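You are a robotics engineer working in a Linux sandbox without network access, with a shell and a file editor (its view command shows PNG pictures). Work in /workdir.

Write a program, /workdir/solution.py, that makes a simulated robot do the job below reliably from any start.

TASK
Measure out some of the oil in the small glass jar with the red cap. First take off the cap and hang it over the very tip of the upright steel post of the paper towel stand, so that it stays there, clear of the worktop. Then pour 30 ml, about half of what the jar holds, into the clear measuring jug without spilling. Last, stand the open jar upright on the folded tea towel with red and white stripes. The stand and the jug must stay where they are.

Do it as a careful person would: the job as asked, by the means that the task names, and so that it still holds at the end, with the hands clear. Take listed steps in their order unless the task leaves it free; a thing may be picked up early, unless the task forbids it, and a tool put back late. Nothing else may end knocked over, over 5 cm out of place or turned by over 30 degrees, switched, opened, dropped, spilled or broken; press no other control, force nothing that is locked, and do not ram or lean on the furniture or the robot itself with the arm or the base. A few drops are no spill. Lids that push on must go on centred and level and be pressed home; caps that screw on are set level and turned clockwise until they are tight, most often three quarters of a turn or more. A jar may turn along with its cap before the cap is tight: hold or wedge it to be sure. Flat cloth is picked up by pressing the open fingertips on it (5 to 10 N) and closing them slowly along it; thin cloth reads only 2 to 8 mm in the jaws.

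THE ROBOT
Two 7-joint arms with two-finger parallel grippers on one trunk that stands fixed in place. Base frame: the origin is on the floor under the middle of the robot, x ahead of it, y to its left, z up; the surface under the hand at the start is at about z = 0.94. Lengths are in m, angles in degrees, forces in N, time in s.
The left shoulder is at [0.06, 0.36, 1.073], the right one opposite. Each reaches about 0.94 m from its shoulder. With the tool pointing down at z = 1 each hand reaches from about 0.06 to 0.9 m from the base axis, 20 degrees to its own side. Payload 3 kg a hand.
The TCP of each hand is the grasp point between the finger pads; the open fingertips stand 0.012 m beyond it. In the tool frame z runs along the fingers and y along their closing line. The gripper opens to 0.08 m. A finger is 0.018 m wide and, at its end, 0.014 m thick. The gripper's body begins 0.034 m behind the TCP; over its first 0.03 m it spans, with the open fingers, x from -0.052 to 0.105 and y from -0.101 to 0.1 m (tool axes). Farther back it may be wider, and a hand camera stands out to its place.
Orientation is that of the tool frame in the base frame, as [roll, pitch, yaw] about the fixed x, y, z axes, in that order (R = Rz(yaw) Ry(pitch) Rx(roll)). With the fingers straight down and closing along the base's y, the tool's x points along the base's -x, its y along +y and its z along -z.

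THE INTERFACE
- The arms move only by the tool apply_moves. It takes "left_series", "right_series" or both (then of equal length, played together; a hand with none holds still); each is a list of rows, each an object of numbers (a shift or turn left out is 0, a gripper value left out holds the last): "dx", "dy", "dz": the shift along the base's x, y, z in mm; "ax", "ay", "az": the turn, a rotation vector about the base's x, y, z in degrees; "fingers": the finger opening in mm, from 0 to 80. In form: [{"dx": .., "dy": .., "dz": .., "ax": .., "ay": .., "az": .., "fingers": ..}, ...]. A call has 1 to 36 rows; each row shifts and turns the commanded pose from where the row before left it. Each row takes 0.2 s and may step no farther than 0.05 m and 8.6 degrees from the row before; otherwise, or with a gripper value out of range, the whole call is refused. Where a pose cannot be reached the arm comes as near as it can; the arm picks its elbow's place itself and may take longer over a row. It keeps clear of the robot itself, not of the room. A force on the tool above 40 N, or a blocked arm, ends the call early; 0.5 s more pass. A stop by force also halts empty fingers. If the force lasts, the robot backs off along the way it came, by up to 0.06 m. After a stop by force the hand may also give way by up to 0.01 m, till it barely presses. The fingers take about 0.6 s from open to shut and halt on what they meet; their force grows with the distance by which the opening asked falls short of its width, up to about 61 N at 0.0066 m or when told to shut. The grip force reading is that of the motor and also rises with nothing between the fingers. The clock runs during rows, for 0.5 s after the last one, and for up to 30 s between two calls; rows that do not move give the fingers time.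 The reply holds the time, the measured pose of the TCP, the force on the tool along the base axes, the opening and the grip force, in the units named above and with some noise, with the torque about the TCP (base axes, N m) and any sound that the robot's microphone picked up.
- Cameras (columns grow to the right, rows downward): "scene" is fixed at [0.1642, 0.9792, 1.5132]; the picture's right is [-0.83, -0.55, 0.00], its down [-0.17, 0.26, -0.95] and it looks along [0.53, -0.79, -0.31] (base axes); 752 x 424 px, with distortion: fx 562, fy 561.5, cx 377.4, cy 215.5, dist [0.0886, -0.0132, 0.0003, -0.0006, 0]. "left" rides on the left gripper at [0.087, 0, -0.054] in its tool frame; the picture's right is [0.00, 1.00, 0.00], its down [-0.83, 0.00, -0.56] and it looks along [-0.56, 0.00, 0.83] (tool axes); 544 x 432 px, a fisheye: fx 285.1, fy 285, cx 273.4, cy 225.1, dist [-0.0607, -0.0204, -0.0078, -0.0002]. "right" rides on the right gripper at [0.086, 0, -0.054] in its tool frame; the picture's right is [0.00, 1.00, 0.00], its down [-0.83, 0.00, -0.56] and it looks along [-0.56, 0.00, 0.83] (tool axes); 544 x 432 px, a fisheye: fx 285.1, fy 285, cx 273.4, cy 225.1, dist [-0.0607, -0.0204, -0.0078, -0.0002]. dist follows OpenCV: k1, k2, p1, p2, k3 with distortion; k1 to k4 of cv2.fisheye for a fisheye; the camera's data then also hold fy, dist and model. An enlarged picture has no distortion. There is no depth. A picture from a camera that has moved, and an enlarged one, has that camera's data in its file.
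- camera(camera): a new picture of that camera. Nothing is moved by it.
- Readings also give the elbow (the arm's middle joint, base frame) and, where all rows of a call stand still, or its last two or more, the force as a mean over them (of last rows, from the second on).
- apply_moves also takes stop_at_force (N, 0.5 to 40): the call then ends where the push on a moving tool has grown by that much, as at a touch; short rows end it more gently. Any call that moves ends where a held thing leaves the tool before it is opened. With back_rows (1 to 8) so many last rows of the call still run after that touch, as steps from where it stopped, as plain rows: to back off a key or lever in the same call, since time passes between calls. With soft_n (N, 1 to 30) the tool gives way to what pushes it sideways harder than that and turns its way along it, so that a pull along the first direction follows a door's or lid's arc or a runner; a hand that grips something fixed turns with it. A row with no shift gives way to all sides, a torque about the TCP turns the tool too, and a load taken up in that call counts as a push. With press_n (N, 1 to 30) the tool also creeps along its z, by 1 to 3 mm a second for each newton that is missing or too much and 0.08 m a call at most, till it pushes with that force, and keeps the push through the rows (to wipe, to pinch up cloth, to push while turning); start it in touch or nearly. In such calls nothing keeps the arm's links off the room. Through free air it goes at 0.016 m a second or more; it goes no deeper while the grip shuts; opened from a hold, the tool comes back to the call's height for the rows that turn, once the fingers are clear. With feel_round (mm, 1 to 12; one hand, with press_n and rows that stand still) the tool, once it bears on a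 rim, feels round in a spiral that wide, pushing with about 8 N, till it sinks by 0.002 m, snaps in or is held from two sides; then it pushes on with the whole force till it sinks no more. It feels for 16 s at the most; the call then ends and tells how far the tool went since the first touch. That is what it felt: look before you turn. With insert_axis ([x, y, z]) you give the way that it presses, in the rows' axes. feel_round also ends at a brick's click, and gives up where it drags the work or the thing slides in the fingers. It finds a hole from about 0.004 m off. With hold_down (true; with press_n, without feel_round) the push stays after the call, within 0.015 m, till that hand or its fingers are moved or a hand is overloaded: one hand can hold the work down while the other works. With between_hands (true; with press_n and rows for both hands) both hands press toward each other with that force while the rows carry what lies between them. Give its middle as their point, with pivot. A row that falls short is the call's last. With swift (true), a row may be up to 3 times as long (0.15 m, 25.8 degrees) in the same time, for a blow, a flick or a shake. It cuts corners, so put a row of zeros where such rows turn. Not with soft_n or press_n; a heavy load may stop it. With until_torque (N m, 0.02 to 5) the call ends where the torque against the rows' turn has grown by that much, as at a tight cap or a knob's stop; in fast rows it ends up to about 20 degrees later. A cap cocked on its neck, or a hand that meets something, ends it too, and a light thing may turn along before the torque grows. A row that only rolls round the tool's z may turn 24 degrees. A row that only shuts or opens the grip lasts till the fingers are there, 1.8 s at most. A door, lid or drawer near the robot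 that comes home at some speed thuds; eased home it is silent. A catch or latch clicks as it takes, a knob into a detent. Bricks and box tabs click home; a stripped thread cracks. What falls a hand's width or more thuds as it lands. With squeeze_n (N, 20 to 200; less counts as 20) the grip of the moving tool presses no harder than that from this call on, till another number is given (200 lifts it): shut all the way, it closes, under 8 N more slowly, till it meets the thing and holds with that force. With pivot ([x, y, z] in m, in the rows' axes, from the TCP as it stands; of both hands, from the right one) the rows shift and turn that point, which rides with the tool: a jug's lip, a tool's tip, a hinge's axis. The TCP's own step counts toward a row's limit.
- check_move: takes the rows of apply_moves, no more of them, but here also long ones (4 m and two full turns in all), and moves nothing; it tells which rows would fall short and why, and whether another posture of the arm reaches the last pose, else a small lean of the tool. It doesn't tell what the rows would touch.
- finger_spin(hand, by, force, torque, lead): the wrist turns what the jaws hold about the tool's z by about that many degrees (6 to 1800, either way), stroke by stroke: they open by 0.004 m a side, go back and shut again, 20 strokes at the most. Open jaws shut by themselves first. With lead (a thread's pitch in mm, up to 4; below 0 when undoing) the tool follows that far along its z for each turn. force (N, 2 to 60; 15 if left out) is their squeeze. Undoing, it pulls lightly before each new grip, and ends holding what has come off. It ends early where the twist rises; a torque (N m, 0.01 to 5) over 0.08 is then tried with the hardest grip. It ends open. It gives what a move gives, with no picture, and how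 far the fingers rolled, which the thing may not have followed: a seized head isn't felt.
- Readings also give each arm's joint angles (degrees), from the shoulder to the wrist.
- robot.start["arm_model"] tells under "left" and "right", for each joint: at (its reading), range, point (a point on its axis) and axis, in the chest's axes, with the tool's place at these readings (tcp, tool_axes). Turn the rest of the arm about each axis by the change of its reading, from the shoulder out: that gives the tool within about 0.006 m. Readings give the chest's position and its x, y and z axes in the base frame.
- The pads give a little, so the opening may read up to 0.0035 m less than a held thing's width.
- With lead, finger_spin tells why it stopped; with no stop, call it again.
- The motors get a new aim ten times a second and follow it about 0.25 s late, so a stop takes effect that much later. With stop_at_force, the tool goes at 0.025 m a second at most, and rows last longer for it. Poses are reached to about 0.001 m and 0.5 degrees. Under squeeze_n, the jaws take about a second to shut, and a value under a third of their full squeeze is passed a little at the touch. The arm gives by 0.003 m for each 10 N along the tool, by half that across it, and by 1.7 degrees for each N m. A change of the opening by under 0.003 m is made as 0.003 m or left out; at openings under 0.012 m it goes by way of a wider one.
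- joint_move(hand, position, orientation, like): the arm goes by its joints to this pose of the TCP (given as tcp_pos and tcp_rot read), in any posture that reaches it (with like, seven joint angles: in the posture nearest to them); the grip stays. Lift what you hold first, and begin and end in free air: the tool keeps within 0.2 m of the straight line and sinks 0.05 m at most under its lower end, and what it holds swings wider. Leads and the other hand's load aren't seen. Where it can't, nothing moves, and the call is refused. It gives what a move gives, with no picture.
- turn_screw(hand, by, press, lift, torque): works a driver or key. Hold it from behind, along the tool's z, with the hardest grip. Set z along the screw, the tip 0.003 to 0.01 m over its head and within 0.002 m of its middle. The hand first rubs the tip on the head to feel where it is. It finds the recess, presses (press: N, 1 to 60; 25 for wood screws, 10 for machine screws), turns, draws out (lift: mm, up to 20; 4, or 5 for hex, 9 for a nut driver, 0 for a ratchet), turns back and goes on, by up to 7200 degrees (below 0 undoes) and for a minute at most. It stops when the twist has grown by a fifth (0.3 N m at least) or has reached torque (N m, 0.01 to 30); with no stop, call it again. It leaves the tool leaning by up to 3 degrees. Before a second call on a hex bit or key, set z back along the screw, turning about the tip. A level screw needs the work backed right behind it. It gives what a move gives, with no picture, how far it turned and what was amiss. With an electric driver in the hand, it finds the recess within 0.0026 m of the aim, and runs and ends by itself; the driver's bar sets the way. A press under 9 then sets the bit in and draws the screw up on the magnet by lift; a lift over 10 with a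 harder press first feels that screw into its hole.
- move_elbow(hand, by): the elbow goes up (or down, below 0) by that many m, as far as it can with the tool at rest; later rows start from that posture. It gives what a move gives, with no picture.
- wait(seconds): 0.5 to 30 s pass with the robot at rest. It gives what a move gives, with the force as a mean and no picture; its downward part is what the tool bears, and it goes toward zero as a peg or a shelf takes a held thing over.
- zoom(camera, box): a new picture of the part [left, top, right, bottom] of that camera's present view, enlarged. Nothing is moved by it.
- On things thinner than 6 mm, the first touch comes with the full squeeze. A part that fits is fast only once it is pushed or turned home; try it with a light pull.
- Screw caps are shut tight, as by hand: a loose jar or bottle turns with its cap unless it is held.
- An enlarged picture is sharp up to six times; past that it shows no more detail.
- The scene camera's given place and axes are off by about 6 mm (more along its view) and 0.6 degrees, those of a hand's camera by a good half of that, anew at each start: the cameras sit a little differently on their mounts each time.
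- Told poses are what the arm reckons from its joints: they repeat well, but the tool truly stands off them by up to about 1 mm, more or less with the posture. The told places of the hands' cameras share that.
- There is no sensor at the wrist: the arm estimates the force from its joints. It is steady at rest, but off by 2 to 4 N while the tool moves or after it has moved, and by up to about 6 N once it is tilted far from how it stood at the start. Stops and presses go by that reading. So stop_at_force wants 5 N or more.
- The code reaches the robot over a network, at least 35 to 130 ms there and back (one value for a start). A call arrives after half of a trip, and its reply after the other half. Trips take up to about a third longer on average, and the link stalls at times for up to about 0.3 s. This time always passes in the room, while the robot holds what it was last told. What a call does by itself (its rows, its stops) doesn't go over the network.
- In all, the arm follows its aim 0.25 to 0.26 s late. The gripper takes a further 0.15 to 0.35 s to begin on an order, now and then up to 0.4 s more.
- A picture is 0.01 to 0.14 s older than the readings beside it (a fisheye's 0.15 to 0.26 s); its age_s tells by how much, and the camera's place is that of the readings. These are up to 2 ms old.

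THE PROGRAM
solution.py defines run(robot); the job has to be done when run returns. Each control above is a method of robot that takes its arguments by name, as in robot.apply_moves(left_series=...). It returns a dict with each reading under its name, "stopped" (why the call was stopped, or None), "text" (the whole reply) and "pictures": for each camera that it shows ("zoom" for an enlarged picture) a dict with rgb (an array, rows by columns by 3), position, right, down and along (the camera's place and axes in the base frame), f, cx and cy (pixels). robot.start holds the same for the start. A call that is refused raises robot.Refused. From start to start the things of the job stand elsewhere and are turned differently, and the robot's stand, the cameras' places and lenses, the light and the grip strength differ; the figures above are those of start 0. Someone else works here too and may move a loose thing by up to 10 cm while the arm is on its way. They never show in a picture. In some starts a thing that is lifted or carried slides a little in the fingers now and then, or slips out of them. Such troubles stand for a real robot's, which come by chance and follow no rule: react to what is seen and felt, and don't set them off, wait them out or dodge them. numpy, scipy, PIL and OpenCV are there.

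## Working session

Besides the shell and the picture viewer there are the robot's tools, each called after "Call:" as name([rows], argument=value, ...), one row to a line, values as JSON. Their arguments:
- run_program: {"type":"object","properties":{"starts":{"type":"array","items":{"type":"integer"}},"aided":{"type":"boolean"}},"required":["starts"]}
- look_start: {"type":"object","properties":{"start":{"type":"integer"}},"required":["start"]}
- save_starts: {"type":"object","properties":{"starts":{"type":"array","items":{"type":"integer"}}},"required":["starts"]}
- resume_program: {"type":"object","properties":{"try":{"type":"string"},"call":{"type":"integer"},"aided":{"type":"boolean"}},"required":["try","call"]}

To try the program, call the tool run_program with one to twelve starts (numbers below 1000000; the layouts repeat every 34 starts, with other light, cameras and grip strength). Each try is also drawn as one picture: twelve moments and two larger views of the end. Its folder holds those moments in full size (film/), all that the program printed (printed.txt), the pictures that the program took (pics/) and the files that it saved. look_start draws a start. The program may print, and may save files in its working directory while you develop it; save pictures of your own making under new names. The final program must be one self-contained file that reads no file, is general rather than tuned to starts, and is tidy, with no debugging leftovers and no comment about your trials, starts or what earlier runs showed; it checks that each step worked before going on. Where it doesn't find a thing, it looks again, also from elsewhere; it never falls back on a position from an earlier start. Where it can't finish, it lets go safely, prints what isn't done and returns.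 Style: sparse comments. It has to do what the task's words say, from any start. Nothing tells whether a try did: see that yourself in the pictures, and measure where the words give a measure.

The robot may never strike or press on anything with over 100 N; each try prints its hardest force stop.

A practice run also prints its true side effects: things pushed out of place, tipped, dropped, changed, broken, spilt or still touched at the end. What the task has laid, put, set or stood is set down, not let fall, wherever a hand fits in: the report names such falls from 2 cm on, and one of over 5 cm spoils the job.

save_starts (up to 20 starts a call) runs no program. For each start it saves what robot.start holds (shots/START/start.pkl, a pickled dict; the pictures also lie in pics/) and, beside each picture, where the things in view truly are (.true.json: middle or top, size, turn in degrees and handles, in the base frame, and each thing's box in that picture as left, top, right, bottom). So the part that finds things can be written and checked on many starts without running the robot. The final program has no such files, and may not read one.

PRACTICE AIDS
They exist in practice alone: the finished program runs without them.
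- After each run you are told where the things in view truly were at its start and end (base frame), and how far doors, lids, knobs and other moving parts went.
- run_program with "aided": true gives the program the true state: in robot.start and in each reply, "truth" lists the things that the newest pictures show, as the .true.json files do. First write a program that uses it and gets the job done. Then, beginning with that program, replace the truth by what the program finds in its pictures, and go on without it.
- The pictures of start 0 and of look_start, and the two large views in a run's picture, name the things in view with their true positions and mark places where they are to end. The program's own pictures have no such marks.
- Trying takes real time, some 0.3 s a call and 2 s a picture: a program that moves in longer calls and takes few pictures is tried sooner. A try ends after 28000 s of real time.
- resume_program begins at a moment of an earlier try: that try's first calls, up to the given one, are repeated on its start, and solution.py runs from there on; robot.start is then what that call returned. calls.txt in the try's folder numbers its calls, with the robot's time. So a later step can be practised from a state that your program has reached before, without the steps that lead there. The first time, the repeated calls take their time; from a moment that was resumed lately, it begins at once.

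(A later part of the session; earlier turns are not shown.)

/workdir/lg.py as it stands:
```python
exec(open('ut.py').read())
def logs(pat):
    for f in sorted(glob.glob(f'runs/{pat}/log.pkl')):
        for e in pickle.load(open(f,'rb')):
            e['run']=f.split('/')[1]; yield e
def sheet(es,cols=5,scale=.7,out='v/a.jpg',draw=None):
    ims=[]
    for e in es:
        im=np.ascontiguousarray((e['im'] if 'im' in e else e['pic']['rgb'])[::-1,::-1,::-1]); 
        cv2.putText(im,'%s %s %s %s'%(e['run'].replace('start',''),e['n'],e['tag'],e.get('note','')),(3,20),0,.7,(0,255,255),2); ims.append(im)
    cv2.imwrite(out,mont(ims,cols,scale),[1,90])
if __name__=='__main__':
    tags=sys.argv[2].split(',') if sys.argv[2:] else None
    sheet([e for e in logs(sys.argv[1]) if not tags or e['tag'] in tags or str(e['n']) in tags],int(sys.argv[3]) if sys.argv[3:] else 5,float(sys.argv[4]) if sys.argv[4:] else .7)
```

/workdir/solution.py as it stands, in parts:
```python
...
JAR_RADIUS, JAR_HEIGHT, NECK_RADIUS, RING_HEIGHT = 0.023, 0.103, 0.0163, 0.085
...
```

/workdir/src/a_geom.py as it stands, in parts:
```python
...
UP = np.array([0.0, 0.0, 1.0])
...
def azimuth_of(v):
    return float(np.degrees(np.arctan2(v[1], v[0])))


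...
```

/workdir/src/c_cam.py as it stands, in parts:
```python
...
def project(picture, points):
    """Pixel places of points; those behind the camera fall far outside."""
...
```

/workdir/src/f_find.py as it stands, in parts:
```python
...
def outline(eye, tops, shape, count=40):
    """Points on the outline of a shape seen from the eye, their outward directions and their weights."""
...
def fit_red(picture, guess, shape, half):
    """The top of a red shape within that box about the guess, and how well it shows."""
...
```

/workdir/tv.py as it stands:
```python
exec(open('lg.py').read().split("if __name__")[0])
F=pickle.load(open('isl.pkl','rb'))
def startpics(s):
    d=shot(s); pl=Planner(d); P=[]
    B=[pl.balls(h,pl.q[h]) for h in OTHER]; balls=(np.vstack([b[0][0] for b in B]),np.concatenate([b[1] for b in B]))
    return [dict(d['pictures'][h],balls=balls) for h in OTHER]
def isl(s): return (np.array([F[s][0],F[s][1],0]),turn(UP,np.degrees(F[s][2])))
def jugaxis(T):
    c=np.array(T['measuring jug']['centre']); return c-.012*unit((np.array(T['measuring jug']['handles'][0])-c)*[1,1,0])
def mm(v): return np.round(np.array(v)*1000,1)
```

View /workdir/v/a18.jpg

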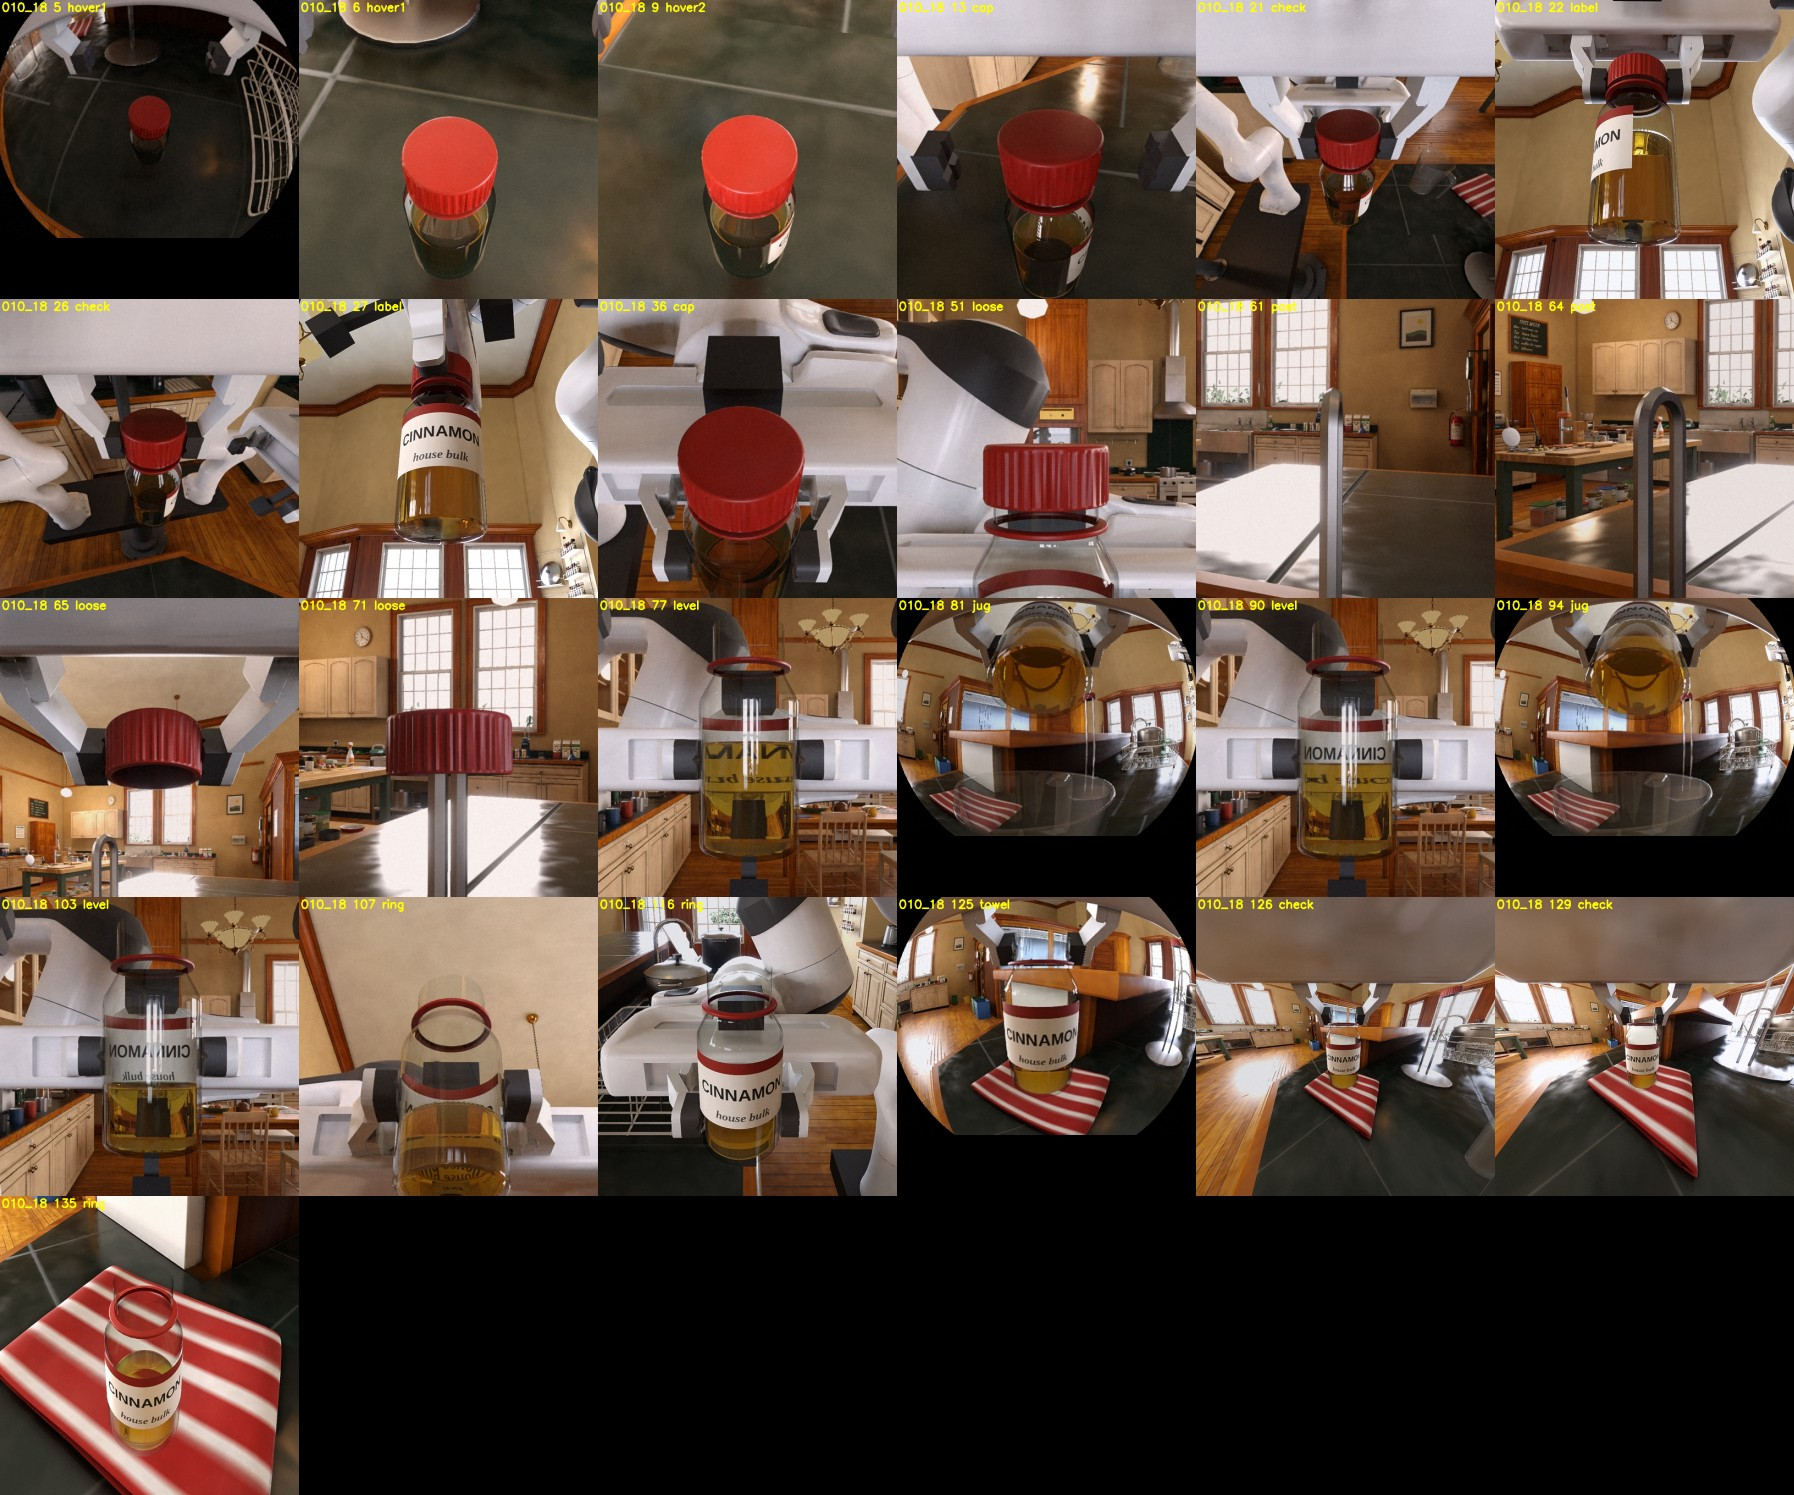

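```bash
cd /workdir && cat > /tmp/y.py <<'P'
exec(open('tv.py').read())
es=[]
for e in logs('0[01][09]*'):
    if e['tag'] in('hover1','hover2','cap','loose') and 'guess' in e:
        p=e['pic']; t0=time.time()
        shape=LOOSE_CAP if e['tag']=='loose' else SHUT_CAP
        true=np.array(e['T']['lid']['centre'])+.009*UP
        top,sc=fit_red(p,e['guess']+[.004,-.003,.002],shape,(.012,.012,.009))
        R=e['pose'][e['hand']][1]
        print(e['run'],e['n'],e['tag'],e['hand'],'err',mm(top-true),'tool',mm((top-true)@R),'dist %.0f'%(1000*np.linalg.norm(true-p['position'])),'sc %.2f t %.1f'%(sc,time.time()-t0),'tilt',e['T']['lid']['tilt'])
        im=p['rgb'].copy()
        pts,_,w=outline(p['position'],top[None],shape)
        for uv in project(p,pts[0][w[0]>0]): cv2.circle(im,tuple(np.round(uv).astype(int)),2,(0,255,0),-1)
        es.append(dict(e,im=im))
sheet(es,7,.5)
P
python3 /tmp/y.py
```

```text
009_start1 6 hover1 right err [ 1.  -0.4  3. ] tool [-0.9 -0.7 -3. ] dist 152 sc 0.94 t 0.1 tilt 0
009_start1 10 hover2 right err [ 0.4 -0.8  3.6] tool [ 0.8 -0.2 -3.7] dist 152 sc 0.99 t 0.1 tilt 0
009_start1 14 cap right err [ 0.  -0.3  3.5] tool [ 0.3  0.  -3.5] dist 101 sc 0.86 t 0.1 tilt 0
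009_start1 40 cap right err [ 0.2 -0.2  3.1] tool [ 0.2 -0.2 -3.1] dist 125 sc 0.99 t 0.1 tilt 0
009_start1 55 loose right err [-0.2 -1.   2.7] tool [-1.6  0.2 -2.4] dist 151 sc 0.92 t 0.1 tilt 0
009_start1 71 loose right err [0.3 0.3 5.1] tool [-4.4  0.  -2.5] dist 104 sc 0.83 t 0.1 tilt 0
009_start1 77 loose right err [ 0.6 -0.7  5.3] tool [-4.4 -1.  -3.1] dist 151 sc 0.57 t 0.1 tilt 8
010_start18 6 hover1 right err [-2.5 -1.7  1.7] tool [ 2.8 -1.2 -1.7] dist 149 sc 0.98 t 0.1 tilt 0
010_start18 9 hover2 right err [ 2.8 -3.3  1.5] tool [ 3.9 -2.  -1.5] dist 150 sc 1.00 t 0.1 tilt 0
010_start18 13 cap right err [ 2.8 -3.8  2. ] tool [ 4.3 -1.9 -2. ] dist 99 sc 0.89 t 0.1 tilt 0
010_start18 36 cap right err [ 1.3 -3.7  1.2] tool [ 3.7 -1.3 -1.2] dist 120 sc 0.96 t 0.1 tilt 0
010_start18 51 loose right err [  3.9 -15.6  -1.2] tool [  9.9  -3.8 -12. ] dist 150 sc 0.59 t 0.1 tilt 1
010_start18 65 loose right err [-0.5 -2.1  0.1] tool [ 0.6 -1.8 -1.1] dist 105 sc 0.61 t 0.1 tilt 1
010_start18 71 loose right err [11.9  3.2  1.5] tool [-8.2 -1.5  9.1] dist 151 sc 0.43 t 0.1 tilt 7
010_start19 7 hover1 left err [-0.6 -3.8 -3.9] tool [-1.7 -2.2  4.7] dist 151 sc 0.88 t 0.1 tilt 0
010_start19 10 hover2 left err [ 3.5 -0.1 -3.9] tool [-1.6 -1.6  4.8] dist 150 sc 0.96 t 0.1 tilt 0
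010_start19 14 cap left err [ 2.9 -0.3 -3.2] tool [-1.3 -1.4  3.9] dist 101 sc 0.73 t 0.1 tilt 0
010_start19 41 cap left err [-2.2 -1.2 -4.2] tool [-1.2 -2.2  4.2] dist 124 sc 1.00 t 0.1 tilt 0
010_start19 57 loose left err [ -3.3 -10.2  -0.4] tool [-5.5 -3.3  8.5] dist 151 sc 0.86 t 0.1 tilt 1
010_start19 71 loose left err [ 7.5 -1.6 -0.3] tool [-4.  -2.2  6.2] dist 105 sc 0.79 t 0.1 tilt 1
010_start19 77 loose left err [ 5.4 -0.5 -1.9] tool [-1.6 -0.9  5.5] dist 151 sc 0.71 t 0.1 tilt 7
010_start32 7 hover1 right err [ 0.3 -0.8 -5.2] tool [-0.5 -0.6  5.2] dist 150 sc 0.99 t 0.1 tilt 0
010_start32 10 hover2 right err [ 0.2  1.8 -5.8] tool [-1.7  0.5  5.8] dist 149 sc 0.97 t 0.1 tilt 0
010_start32 14 cap right err [ 0.2  0.7 -4.2] tool [-0.8  0.   4.2] dist 99 sc 0.68 t 0.1 tilt 0
010_start32 37 cap right err [-0.3  1.6 -5.3] tool [-1.6  0.3  5.3] dist 125 sc 0.93 t 0.1 tilt 0
010_start32 52 loose right err [0.2 7.2 0.5] tool [-3.1 -0.1  6.5] dist 150 sc 0.72 t 0.1 tilt 0
010_start32 66 loose right err [5.9 1.4 1.2] tool [-3.3 -1.   5.2] dist 106 sc 0.80 t 0.1 tilt 0
010_start32 72 loose right err [15.9  5.6  1.4] tool [-7.6 -1.  15.1] dist 154 sc 0.33 t 0.1 tilt 10
010_start6 7 hover1 left err [ 2.7 -2.2 -1.2] tool [-2.9 -1.9  1.3] dist 148 sc 0.97 t 0.1 tilt 0
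010_start6 10 hover2 left err [-1.1 -2.9 -1. ] tool [-3.  -0.8  1. ] dist 148 sc 0.98 t 0.1 tilt 0
010_start6 14 cap left err [-0.9 -3.7 -0.9] tool [-3.8 -0.4  0.9] dist 98 sc 0.85 t 0.1 tilt 0
010_start6 36 cap left err [-0.6 -2.7 -0.9] tool [-2.7 -0.6  0.9] dist 124 sc 1.00 t 0.1 tilt 1
010_start6 52 loose left err [ -2.7 -14.4   2.6] tool [-10.4  -2.7  10.4] dist 150 sc 0.53 t 0.1 tilt 0
010_start6 66 loose left err [ 2.  -0.6  2.1] tool [-2.7 -1.1  0.3] dist 105 sc 0.75 t 0.1 tilt 0
010_start6 72 loose left err [ 4.1 -0.6  0.7] tool [-2.8 -1.6  2.7] dist 151 sc 0.70 t 0.1 tilt 6
```

View /workdir/v/a.jpg

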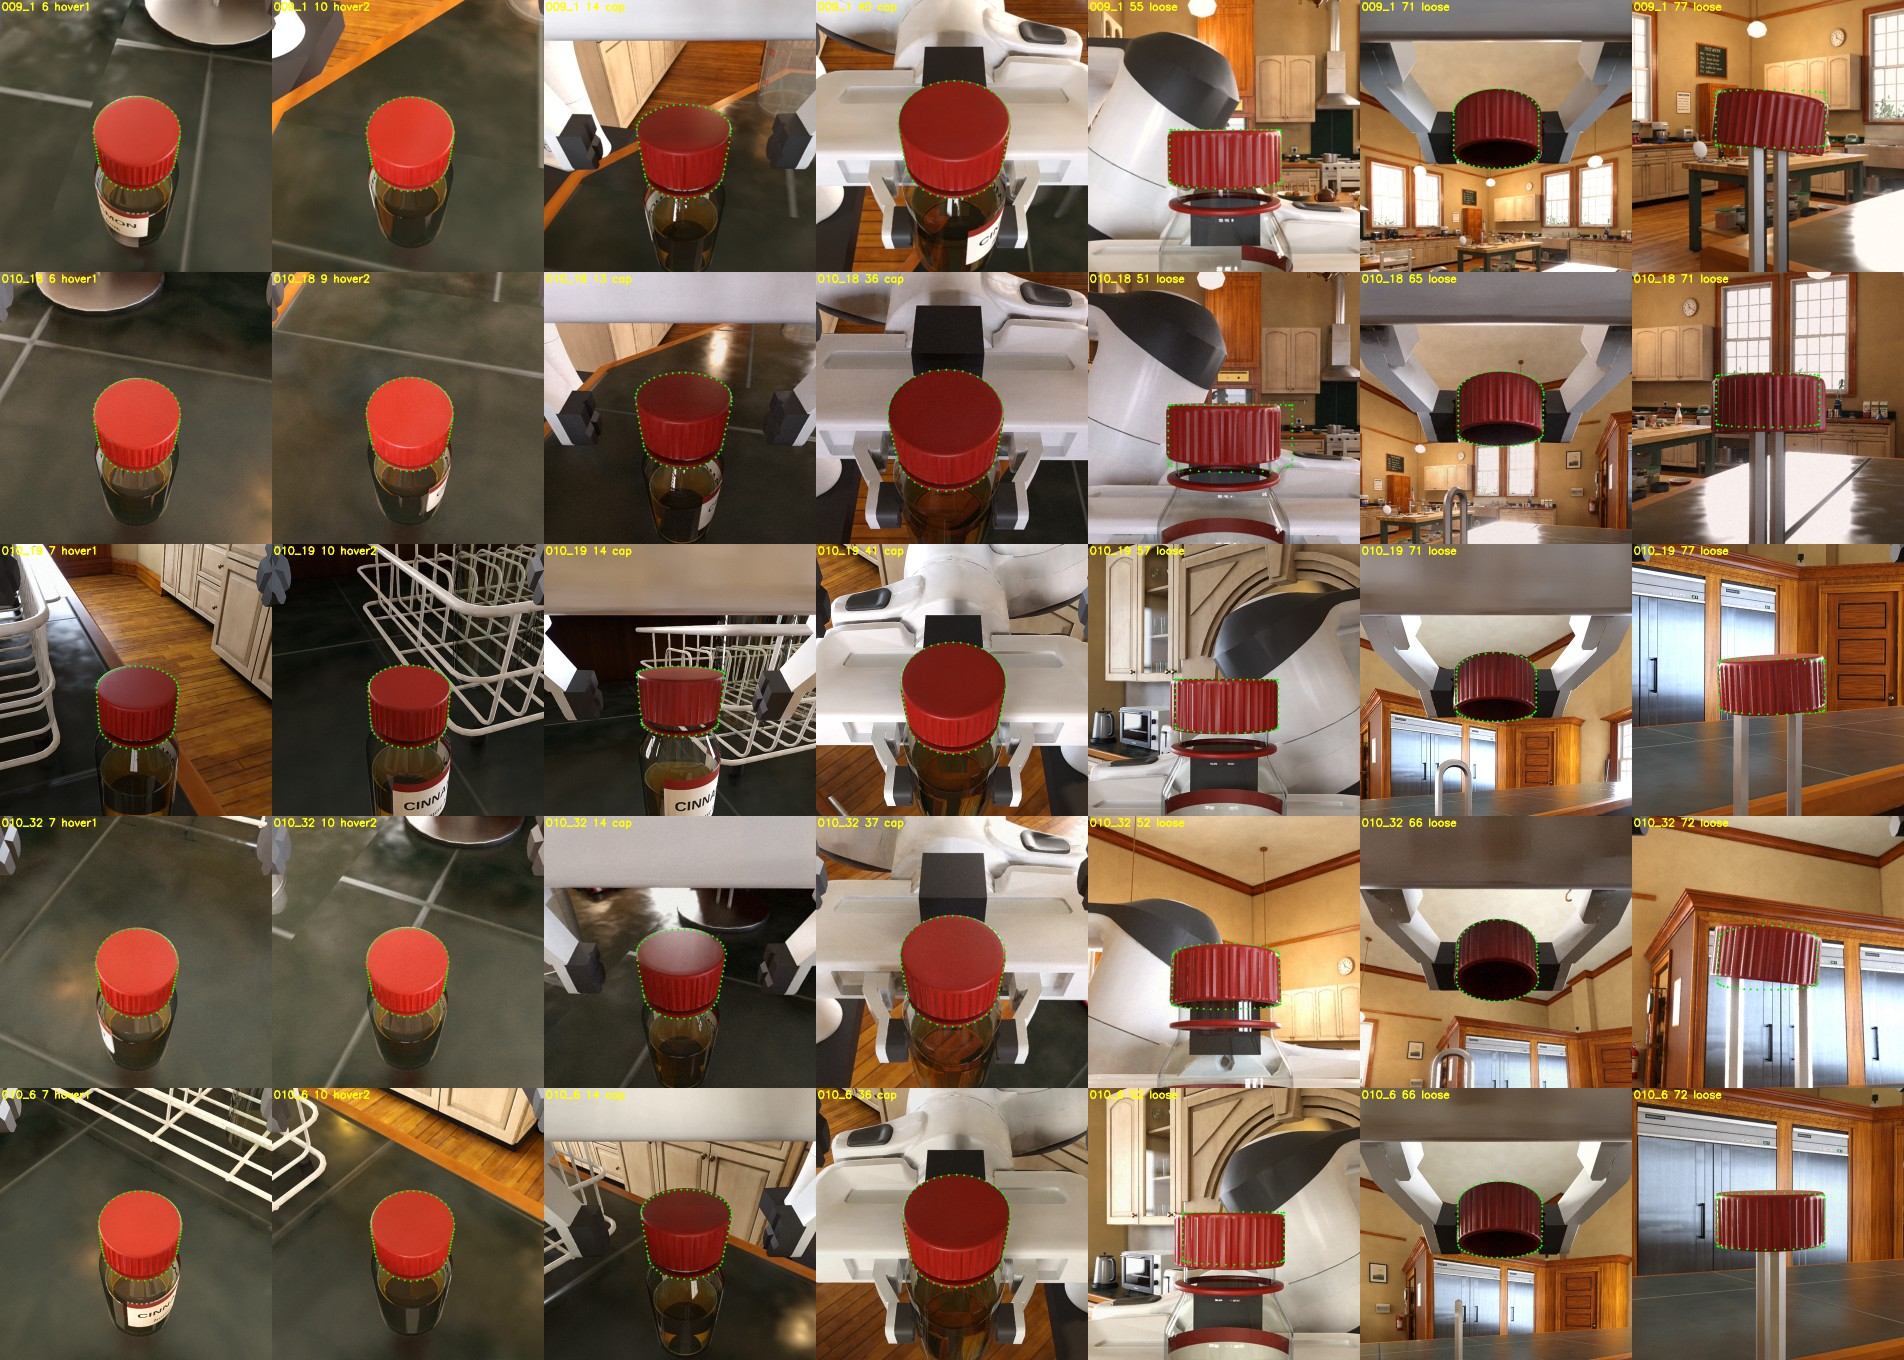

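```bash
cd /workdir && cat > /tmp/y.py <<'P'
exec(open('tv.py').read())
es=[e for e in logs('0[01][09]*') if e['tag']=='level']
for e in es:
    j=e['T']['spice jar']; print(e['run'],e['n'],{k:v for k,v in j.items() if k not in('box','name','size')}, {k:v for k,v in e['T']['measuring jug'].items() if k not in('box','name','size','centre','handles')})
    e['im']=e['pic']['rgb'][:,130:-130]
sheet(es,8,.85)
P
python3 /tmp/y.py
```

```text
009_start1 82 {'centre': [0.4, 0.0, 1.313], 'yaw': 89.0, 'tilt': 0, 'foot_top_z': [1.262, 1.365]} {'yaw': -65.0, 'tilt': 0, 'foot_top_z': [0.94, 1.085]}
009_start1 97 {'centre': [0.4, -0.001, 1.316], 'yaw': 89.0, 'tilt': 0, 'foot_top_z': [1.264, 1.367]} {'yaw': -65.0, 'tilt': 0, 'foot_top_z': [0.94, 1.085]}
009_start1 112 {'centre': [0.4, -0.002, 1.312], 'yaw': 83.0, 'tilt': 0, 'foot_top_z': [1.261, 1.364]} {'yaw': -65.0, 'tilt': 0, 'foot_top_z': [0.94, 1.085]}
009_start1 127 {'centre': [0.4, -0.003, 1.297], 'yaw': 82.0, 'tilt': 0, 'foot_top_z': [1.245, 1.348]} {'yaw': -65.0, 'tilt': 0, 'foot_top_z': [0.94, 1.085]}
010_start18 77 {'centre': [0.4, 0.0, 1.316], 'yaw': 180.0, 'tilt': 1, 'foot_top_z': [1.264, 1.368]} {'yaw': -71.0, 'tilt': 0, 'foot_top_z': [0.94, 1.085]}
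010_start18 90 {'centre': [0.4, -0.001, 1.316], 'yaw': -175.0, 'tilt': 0, 'foot_top_z': [1.265, 1.368]} {'yaw': -71.0, 'tilt': 0, 'foot_top_z': [0.94, 1.085]}
010_start18 103 {'centre': [0.4, 0.0, 1.317], 'yaw': -175.0, 'tilt': 0, 'foot_top_z': [1.265, 1.369]} {'yaw': -71.0, 'tilt': 0, 'foot_top_z': [0.94, 1.085]}
010_start19 91 {'centre': [0.401, 0.0, 1.314], 'yaw': 0.0, 'tilt': 0, 'foot_top_z': [1.262, 1.366]} {'yaw': 118.0, 'tilt': 0, 'foot_top_z': [0.94, 1.085]}
010_start19 106 {'centre': [0.401, 0.0, 1.315], 'yaw': 0.0, 'tilt': 0, 'foot_top_z': [1.263, 1.366]} {'yaw': 118.0, 'tilt': 0, 'foot_top_z': [0.94, 1.085]}
010_start19 121 {'centre': [0.401, -0.001, 1.314], 'yaw': 0.0, 'tilt': 0, 'foot_top_z': [1.263, 1.366]} {'yaw': 118.0, 'tilt': 0, 'foot_top_z': [0.94, 1.085]}
010_start32 77 {'centre': [0.4, 0.0, 1.313], 'yaw': 180.0, 'tilt': 0, 'foot_top_z': [1.262, 1.365]} {'yaw': -66.0, 'tilt': 0, 'foot_top_z': [0.94, 1.085]}
010_start32 90 {'centre': [0.4, 0.0, 1.314], 'yaw': 180.0, 'tilt': 0, 'foot_top_z': [1.262, 1.365]} {'yaw': -66.0, 'tilt': 0, 'foot_top_z': [0.94, 1.085]}
010_start32 103 {'centre': [0.4, 0.0, 1.314], 'yaw': 180.0, 'tilt': 0, 'foot_top_z': [1.262, 1.365]} {'yaw': -66.0, 'tilt': 0, 'foot_top_z': [0.94, 1.085]}
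010_start6 86 {'centre': [0.4, 0.0, 1.314], 'yaw': 0.0, 'tilt': 0, 'foot_top_z': [1.262, 1.365]} {'yaw': 21.0, 'tilt': 0, 'foot_top_z': [0.94, 1.085]}
010_start6 101 {'centre': [0.4, 0.0, 1.311], 'yaw': 6.0, 'tilt': 0, 'foot_top_z': [1.259, 1.362]} {'yaw': 21.0, 'tilt': 0, 'foot_top_z': [0.94, 1.085]}
010_start6 116 {'centre': [0.4, 0.0, 1.311], 'yaw': 6.0, 'tilt': 0, 'foot_top_z': [1.259, 1.362]} {'yaw': 21.0, 'tilt': 0, 'foot_top_z': [0.94, 1.085]}
```

View /workdir/v/a.jpg

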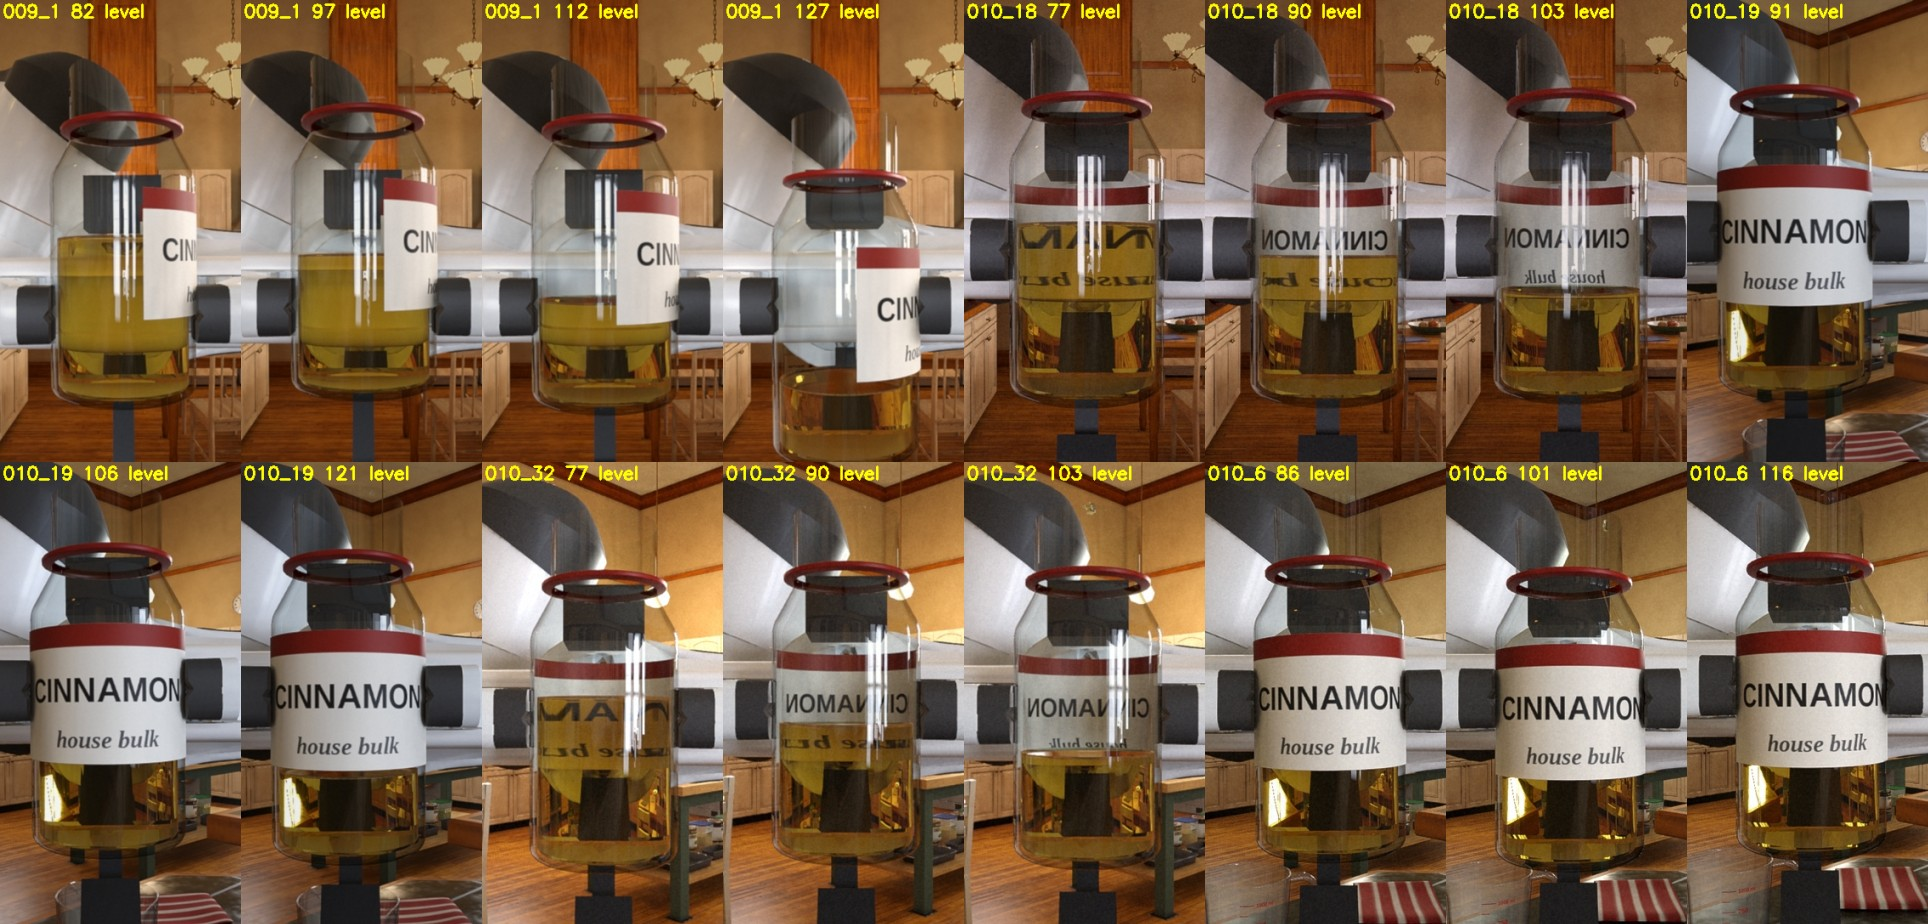

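```bash
cd /workdir && cat > /tmp/y.py <<'P'
exec(open('tv.py').read())
es=[e for e in logs('0[01][09]*') if e['tag'] in('level','ring')]
out=[]
for e in es:
    p=e['pic']; j=e['T']['spice jar']; true=np.array(j['centre'])+(RING_HEIGHT-.0515)*UP
    t0=time.time(); top,sc=fit_red(p,true+[.003,.002,-.004],RING,(.009,.009,.015))
    R=e['pose'][e['hand']][1]
    print(e['run'],e['n'],e['tag'],e['hand'],'err',mm(top-true),'tool',mm((top-true)@R),'sc %.2f t %.1f'%(sc,time.time()-t0),j['tilt'])
    im=p['rgb'].copy(); pts,_,w=outline(p['position'],top[None],RING)
    for uv in project(p,pts[0][w[0]>0]): cv2.circle(im,tuple(np.round(uv).astype(int)),1,(0,255,0),-1)
    u,v=project(p,top).astype(int); out.append(dict(e,im=np.pad(im,((200,200),(200,200),(0,0)))[v+120:v+280,u+80:u+320]))
sheet(out,8,1)
P
python3 /tmp/y.py
```

```text
009_start1 82 level right err [-1.6 11.8  6.9] tool [-12.4   1.6   5.9] sc 0.53 t 0.2 0
009_start1 97 level right err [-1.5 10.2  5.5] tool [-10.3   1.5   5.4] sc 0.51 t 0.1 0
009_start1 112 level right err [-1.1 11.7  6.7] tool [-12.1   1.1   5.9] sc 0.52 t 0.1 0
009_start1 127 level right err [-1.3 14.8  4.8] tool [-12.3   1.3   9.5] sc 0.55 t 0.2 0
009_start1 131 ring right err [-0.2  2.2  2.8] tool [-2.8  0.2  2.3] sc 0.50 t 0.1 0
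010_start18 77 level right err [ 0.1 11.   1.9] tool [-7.6 -0.1  8.1] sc 0.58 t 0.2 1
010_start18 90 level right err [ 0.3 10.3  2.1] tool [-7.5 -0.3  7.4] sc 0.58 t 0.1 0
010_start18 103 level right err [1.1 6.8 1.1] tool [-4.7 -1.1  5. ] sc 0.58 t 0.1 0
010_start18 107 ring right err [1.7 2.5 0.6] tool [-0.6 -1.7  2.5] sc 0.67 t 0.1 0
010_start18 116 ring left err [ 3.5 -8.  -4.7] tool [-3.1  3.5  8.7] sc 0.87 t 0.2 0
010_start18 135 ring left err [ 2.7  3.3 -3.7] tool [2.1 4.2 3. ] sc 0.47 t 0.1 0
010_start19 83 ring left err [ -2.8 -10.    5.8] tool [-5.8 -2.8 10. ] sc 0.69 t 0.2 0
010_start19 91 level right err [ -3.2 -19.3 -23.3] tool [30.1  3.2 -3. ] sc 0.81 t 0.2 0
010_start19 106 level right err [ -0.8  -3.8 -21.2] tool [19.7  0.9  8.7] sc 0.81 t 0.2 0
010_start19 121 level right err [ -1.3  -6.8 -21.2] tool [21.4  1.3  6.2] sc 0.81 t 0.2 0
010_start19 125 ring right err [-2.5  5.5  7.1] tool [-7.1  2.5  5.5] sc 0.54 t 0.2 0
010_start19 134 ring left err [ -2.2 -11.4  -5.7] tool [-5.  -2.2 11.7] sc 0.84 t 0.2 0
010_start19 153 ring left err [ 6.2  0.5 -5.6] tool [-1.  -1.2  8.3] sc 0.80 t 0.2 0
010_start32 77 level right err [-0.9 22.8  3.8] tool [-15.9   1.   16.8] sc 0.60 t 0.2 0
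010_start32 90 level right err [-0.8 20.6  2.4] tool [-13.5   0.8  15.7] sc 0.59 t 0.1 0
010_start32 103 level right err [-0.9 22.3  2.7] tool [-14.7   1.   17. ] sc 0.58 t 0.2 0
010_start32 107 ring right err [ 0.2 13.4  9.5] tool [-9.5 -0.3 13.4] sc 0.65 t 0.2 0
010_start32 116 ring left err [ -1.  -11.8  -0.6] tool [-8.7 -1.   8. ] sc 0.84 t 0.2 0
010_start32 134 ring left err [ 4.  -2.4  1.1] tool [-4.2 -0.6  2.1] sc 0.85 t 0.1 0
010_start6 78 ring left err [-1.3 -7.3  6.5] tool [-6.5 -1.3  7.3] sc 0.65 t 0.1 0
010_start6 86 level right err [-0.2 14.9  3.6] tool [-11.3   0.2  10.4] sc 0.63 t 0.2 0
010_start6 101 level right err [ 0.2 14.8  3.3] tool [-11.   -0.3  10.4] sc 0.63 t 0.2 0
010_start6 116 level right err [-0.4 13.9  3. ] tool [-10.2   0.4   9.8] sc 0.64 t 0.2 0
010_start6 120 ring right err [-0.4  4.   3.9] tool [-3.9  0.3  4. ] sc 0.55 t 0.1 0
010_start6 129 ring left err [-1.5 -9.5 -2.6] tool [-5.7 -1.4  8.1] sc 0.83 t 0.2 0
010_start6 148 ring left err [ 4.2 -1.4 -1. ] tool [-2.6 -1.6  3.5] sc 0.95 t 0.1 0
```

View /workdir/v/a.jpg

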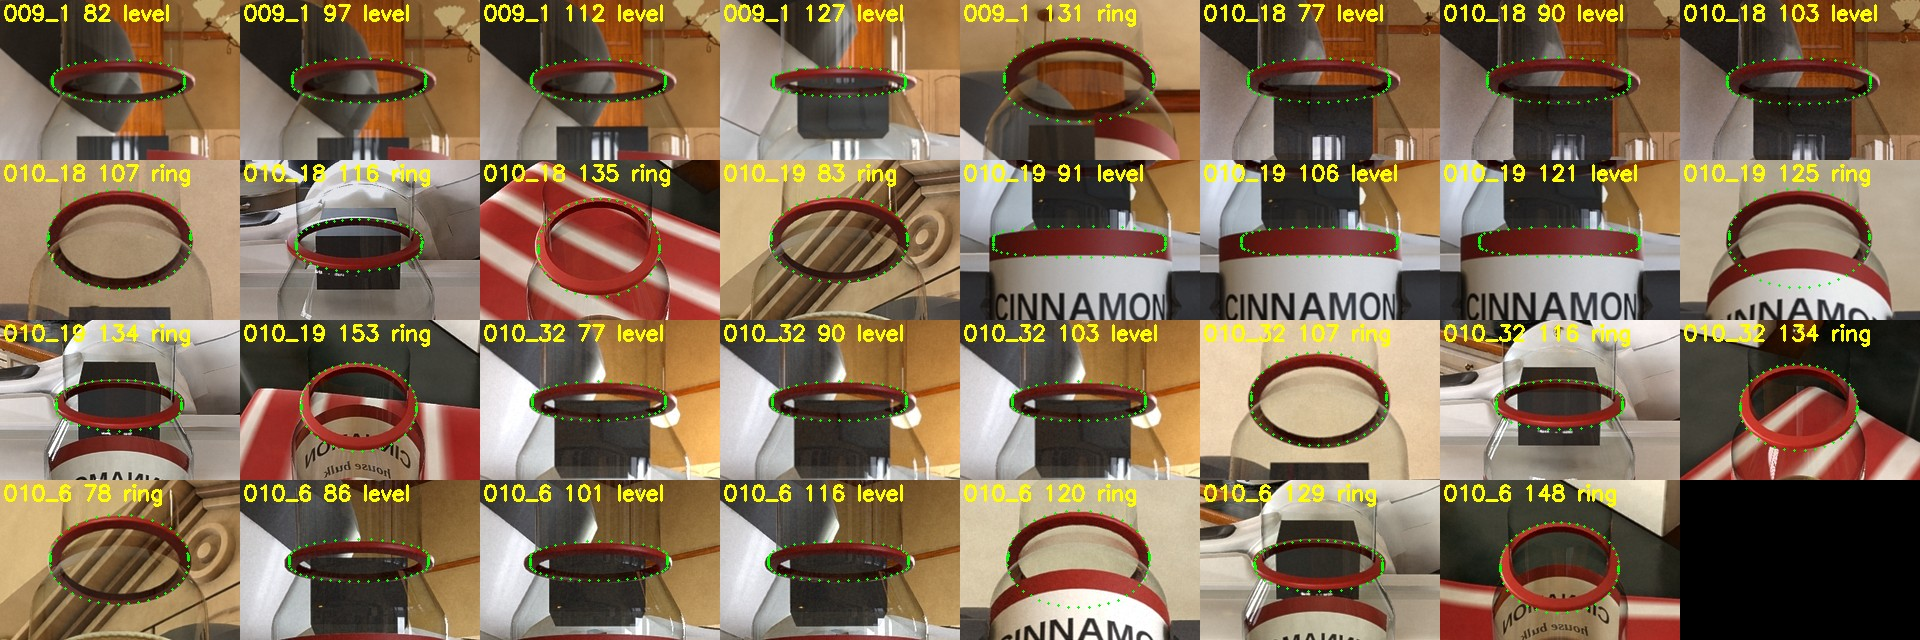

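```bash
cd /workdir && cat > /tmp/y.py <<'P'
exec(open('tv.py').read())
es=[e for e in logs('0[01][09]*') if e['tag'] in('post',)]
for e in es:
    s=e['T']['paper towel stand']; print(e['run'],e['n'],s, azimuth_of(np.array(s['centre'])-e['pic']['position']), np.linalg.norm((np.array(s['centre'])-e['pic']['position'])[:2]), e['pic']['position'][2])
    e['im']=e['pic']['rgb'][:-80,80:-80]
sheet(es,5,1)
P
python3 /tmp/y.py
```

```text
009_start1 65 {'name': 'paper towel stand', 'centre': [0.688, -0.049, 1.097], 'size': [0.15, 0.15, 0.314], 'yaw': 22.0, 'tilt': 0, 'foot_top_z': [0.94, 1.254]} 24.999683847354262 0.14079066020159142 1.2832
009_start1 66 {'name': 'paper towel stand', 'centre': [0.688, -0.049, 1.097], 'size': [0.15, 0.15, 0.314], 'yaw': 22.0, 'tilt': 0, 'foot_top_z': [0.94, 1.254]} 24.999683847354262 0.14079066020159142 1.2832
009_start1 69 {'name': 'paper towel stand', 'centre': [0.688, -0.049, 1.097], 'size': [0.15, 0.15, 0.314], 'yaw': 22.0, 'tilt': 0, 'foot_top_z': [0.94, 1.254]} 58.080821164564014 0.14090567767127052 1.2833
009_start1 70 {'name': 'paper towel stand', 'centre': [0.688, -0.049, 1.097], 'size': [0.15, 0.15, 0.314], 'yaw': 22.0, 'tilt': 0, 'foot_top_z': [0.94, 1.254]} 58.05930902582536 0.14082080812152722 1.2833
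010_start18 61 {'name': 'paper towel stand', 'centre': [0.829, -0.043, 1.097], 'size': [0.15, 0.15, 0.314], 'yaw': 6.0, 'tilt': 0, 'foot_top_z': [0.94, 1.254]} 11.287565872874092 0.15071526133739735 1.2449
010_start18 64 {'name': 'paper towel stand', 'centre': [0.829, -0.043, 1.097], 'size': [0.15, 0.15, 0.314], 'yaw': 6.0, 'tilt': 0, 'foot_top_z': [0.94, 1.254]} 34.047635663490134 0.1511032759406625 1.2448
010_start19 67 {'name': 'paper towel stand', 'centre': [0.598, 0.406, 1.097], 'size': [0.15, 0.15, 0.314], 'yaw': 129.0, 'tilt': 0, 'foot_top_z': [0.94, 1.254]} -6.784529319543351 0.1523669583604004 1.2444
010_start19 70 {'name': 'paper towel stand', 'centre': [0.598, 0.406, 1.097], 'size': [0.15, 0.15, 0.314], 'yaw': 129.0, 'tilt': 0, 'foot_top_z': [0.94, 1.254]} 15.883264228714836 0.15200328943809077 1.2436
010_start32 62 {'name': 'paper towel stand', 'centre': [0.892, -0.011, 1.097], 'size': [0.15, 0.15, 0.314], 'yaw': -69.0, 'tilt': 0, 'foot_top_z': [0.94, 1.254]} 10.301224280155795 0.14148049335509116 1.2244
010_start32 65 {'name': 'paper towel stand', 'centre': [0.892, -0.011, 1.097], 'size': [0.15, 0.15, 0.314], 'yaw': -69.0, 'tilt': 0, 'foot_top_z': [0.94, 1.254]} 34.86219614691486 0.14100656013108046 1.2243
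010_start6 62 {'name': 'paper towel stand', 'centre': [0.621, 0.501, 1.097], 'size': [0.15, 0.15, 0.314], 'yaw': -154.0, 'tilt': 0, 'foot_top_z': [0.94, 1.254]} 2.881329713306068 0.1511911373063911 1.2443
010_start6 65 {'name': 'paper towel stand', 'centre': [0.621, 0.501, 1.097], 'size': [0.15, 0.15, 0.314], 'yaw': -154.0, 'tilt': 0, 'foot_top_z': [0.94, 1.254]} 25.68598751378227 0.15157852750307346 1.2445
```

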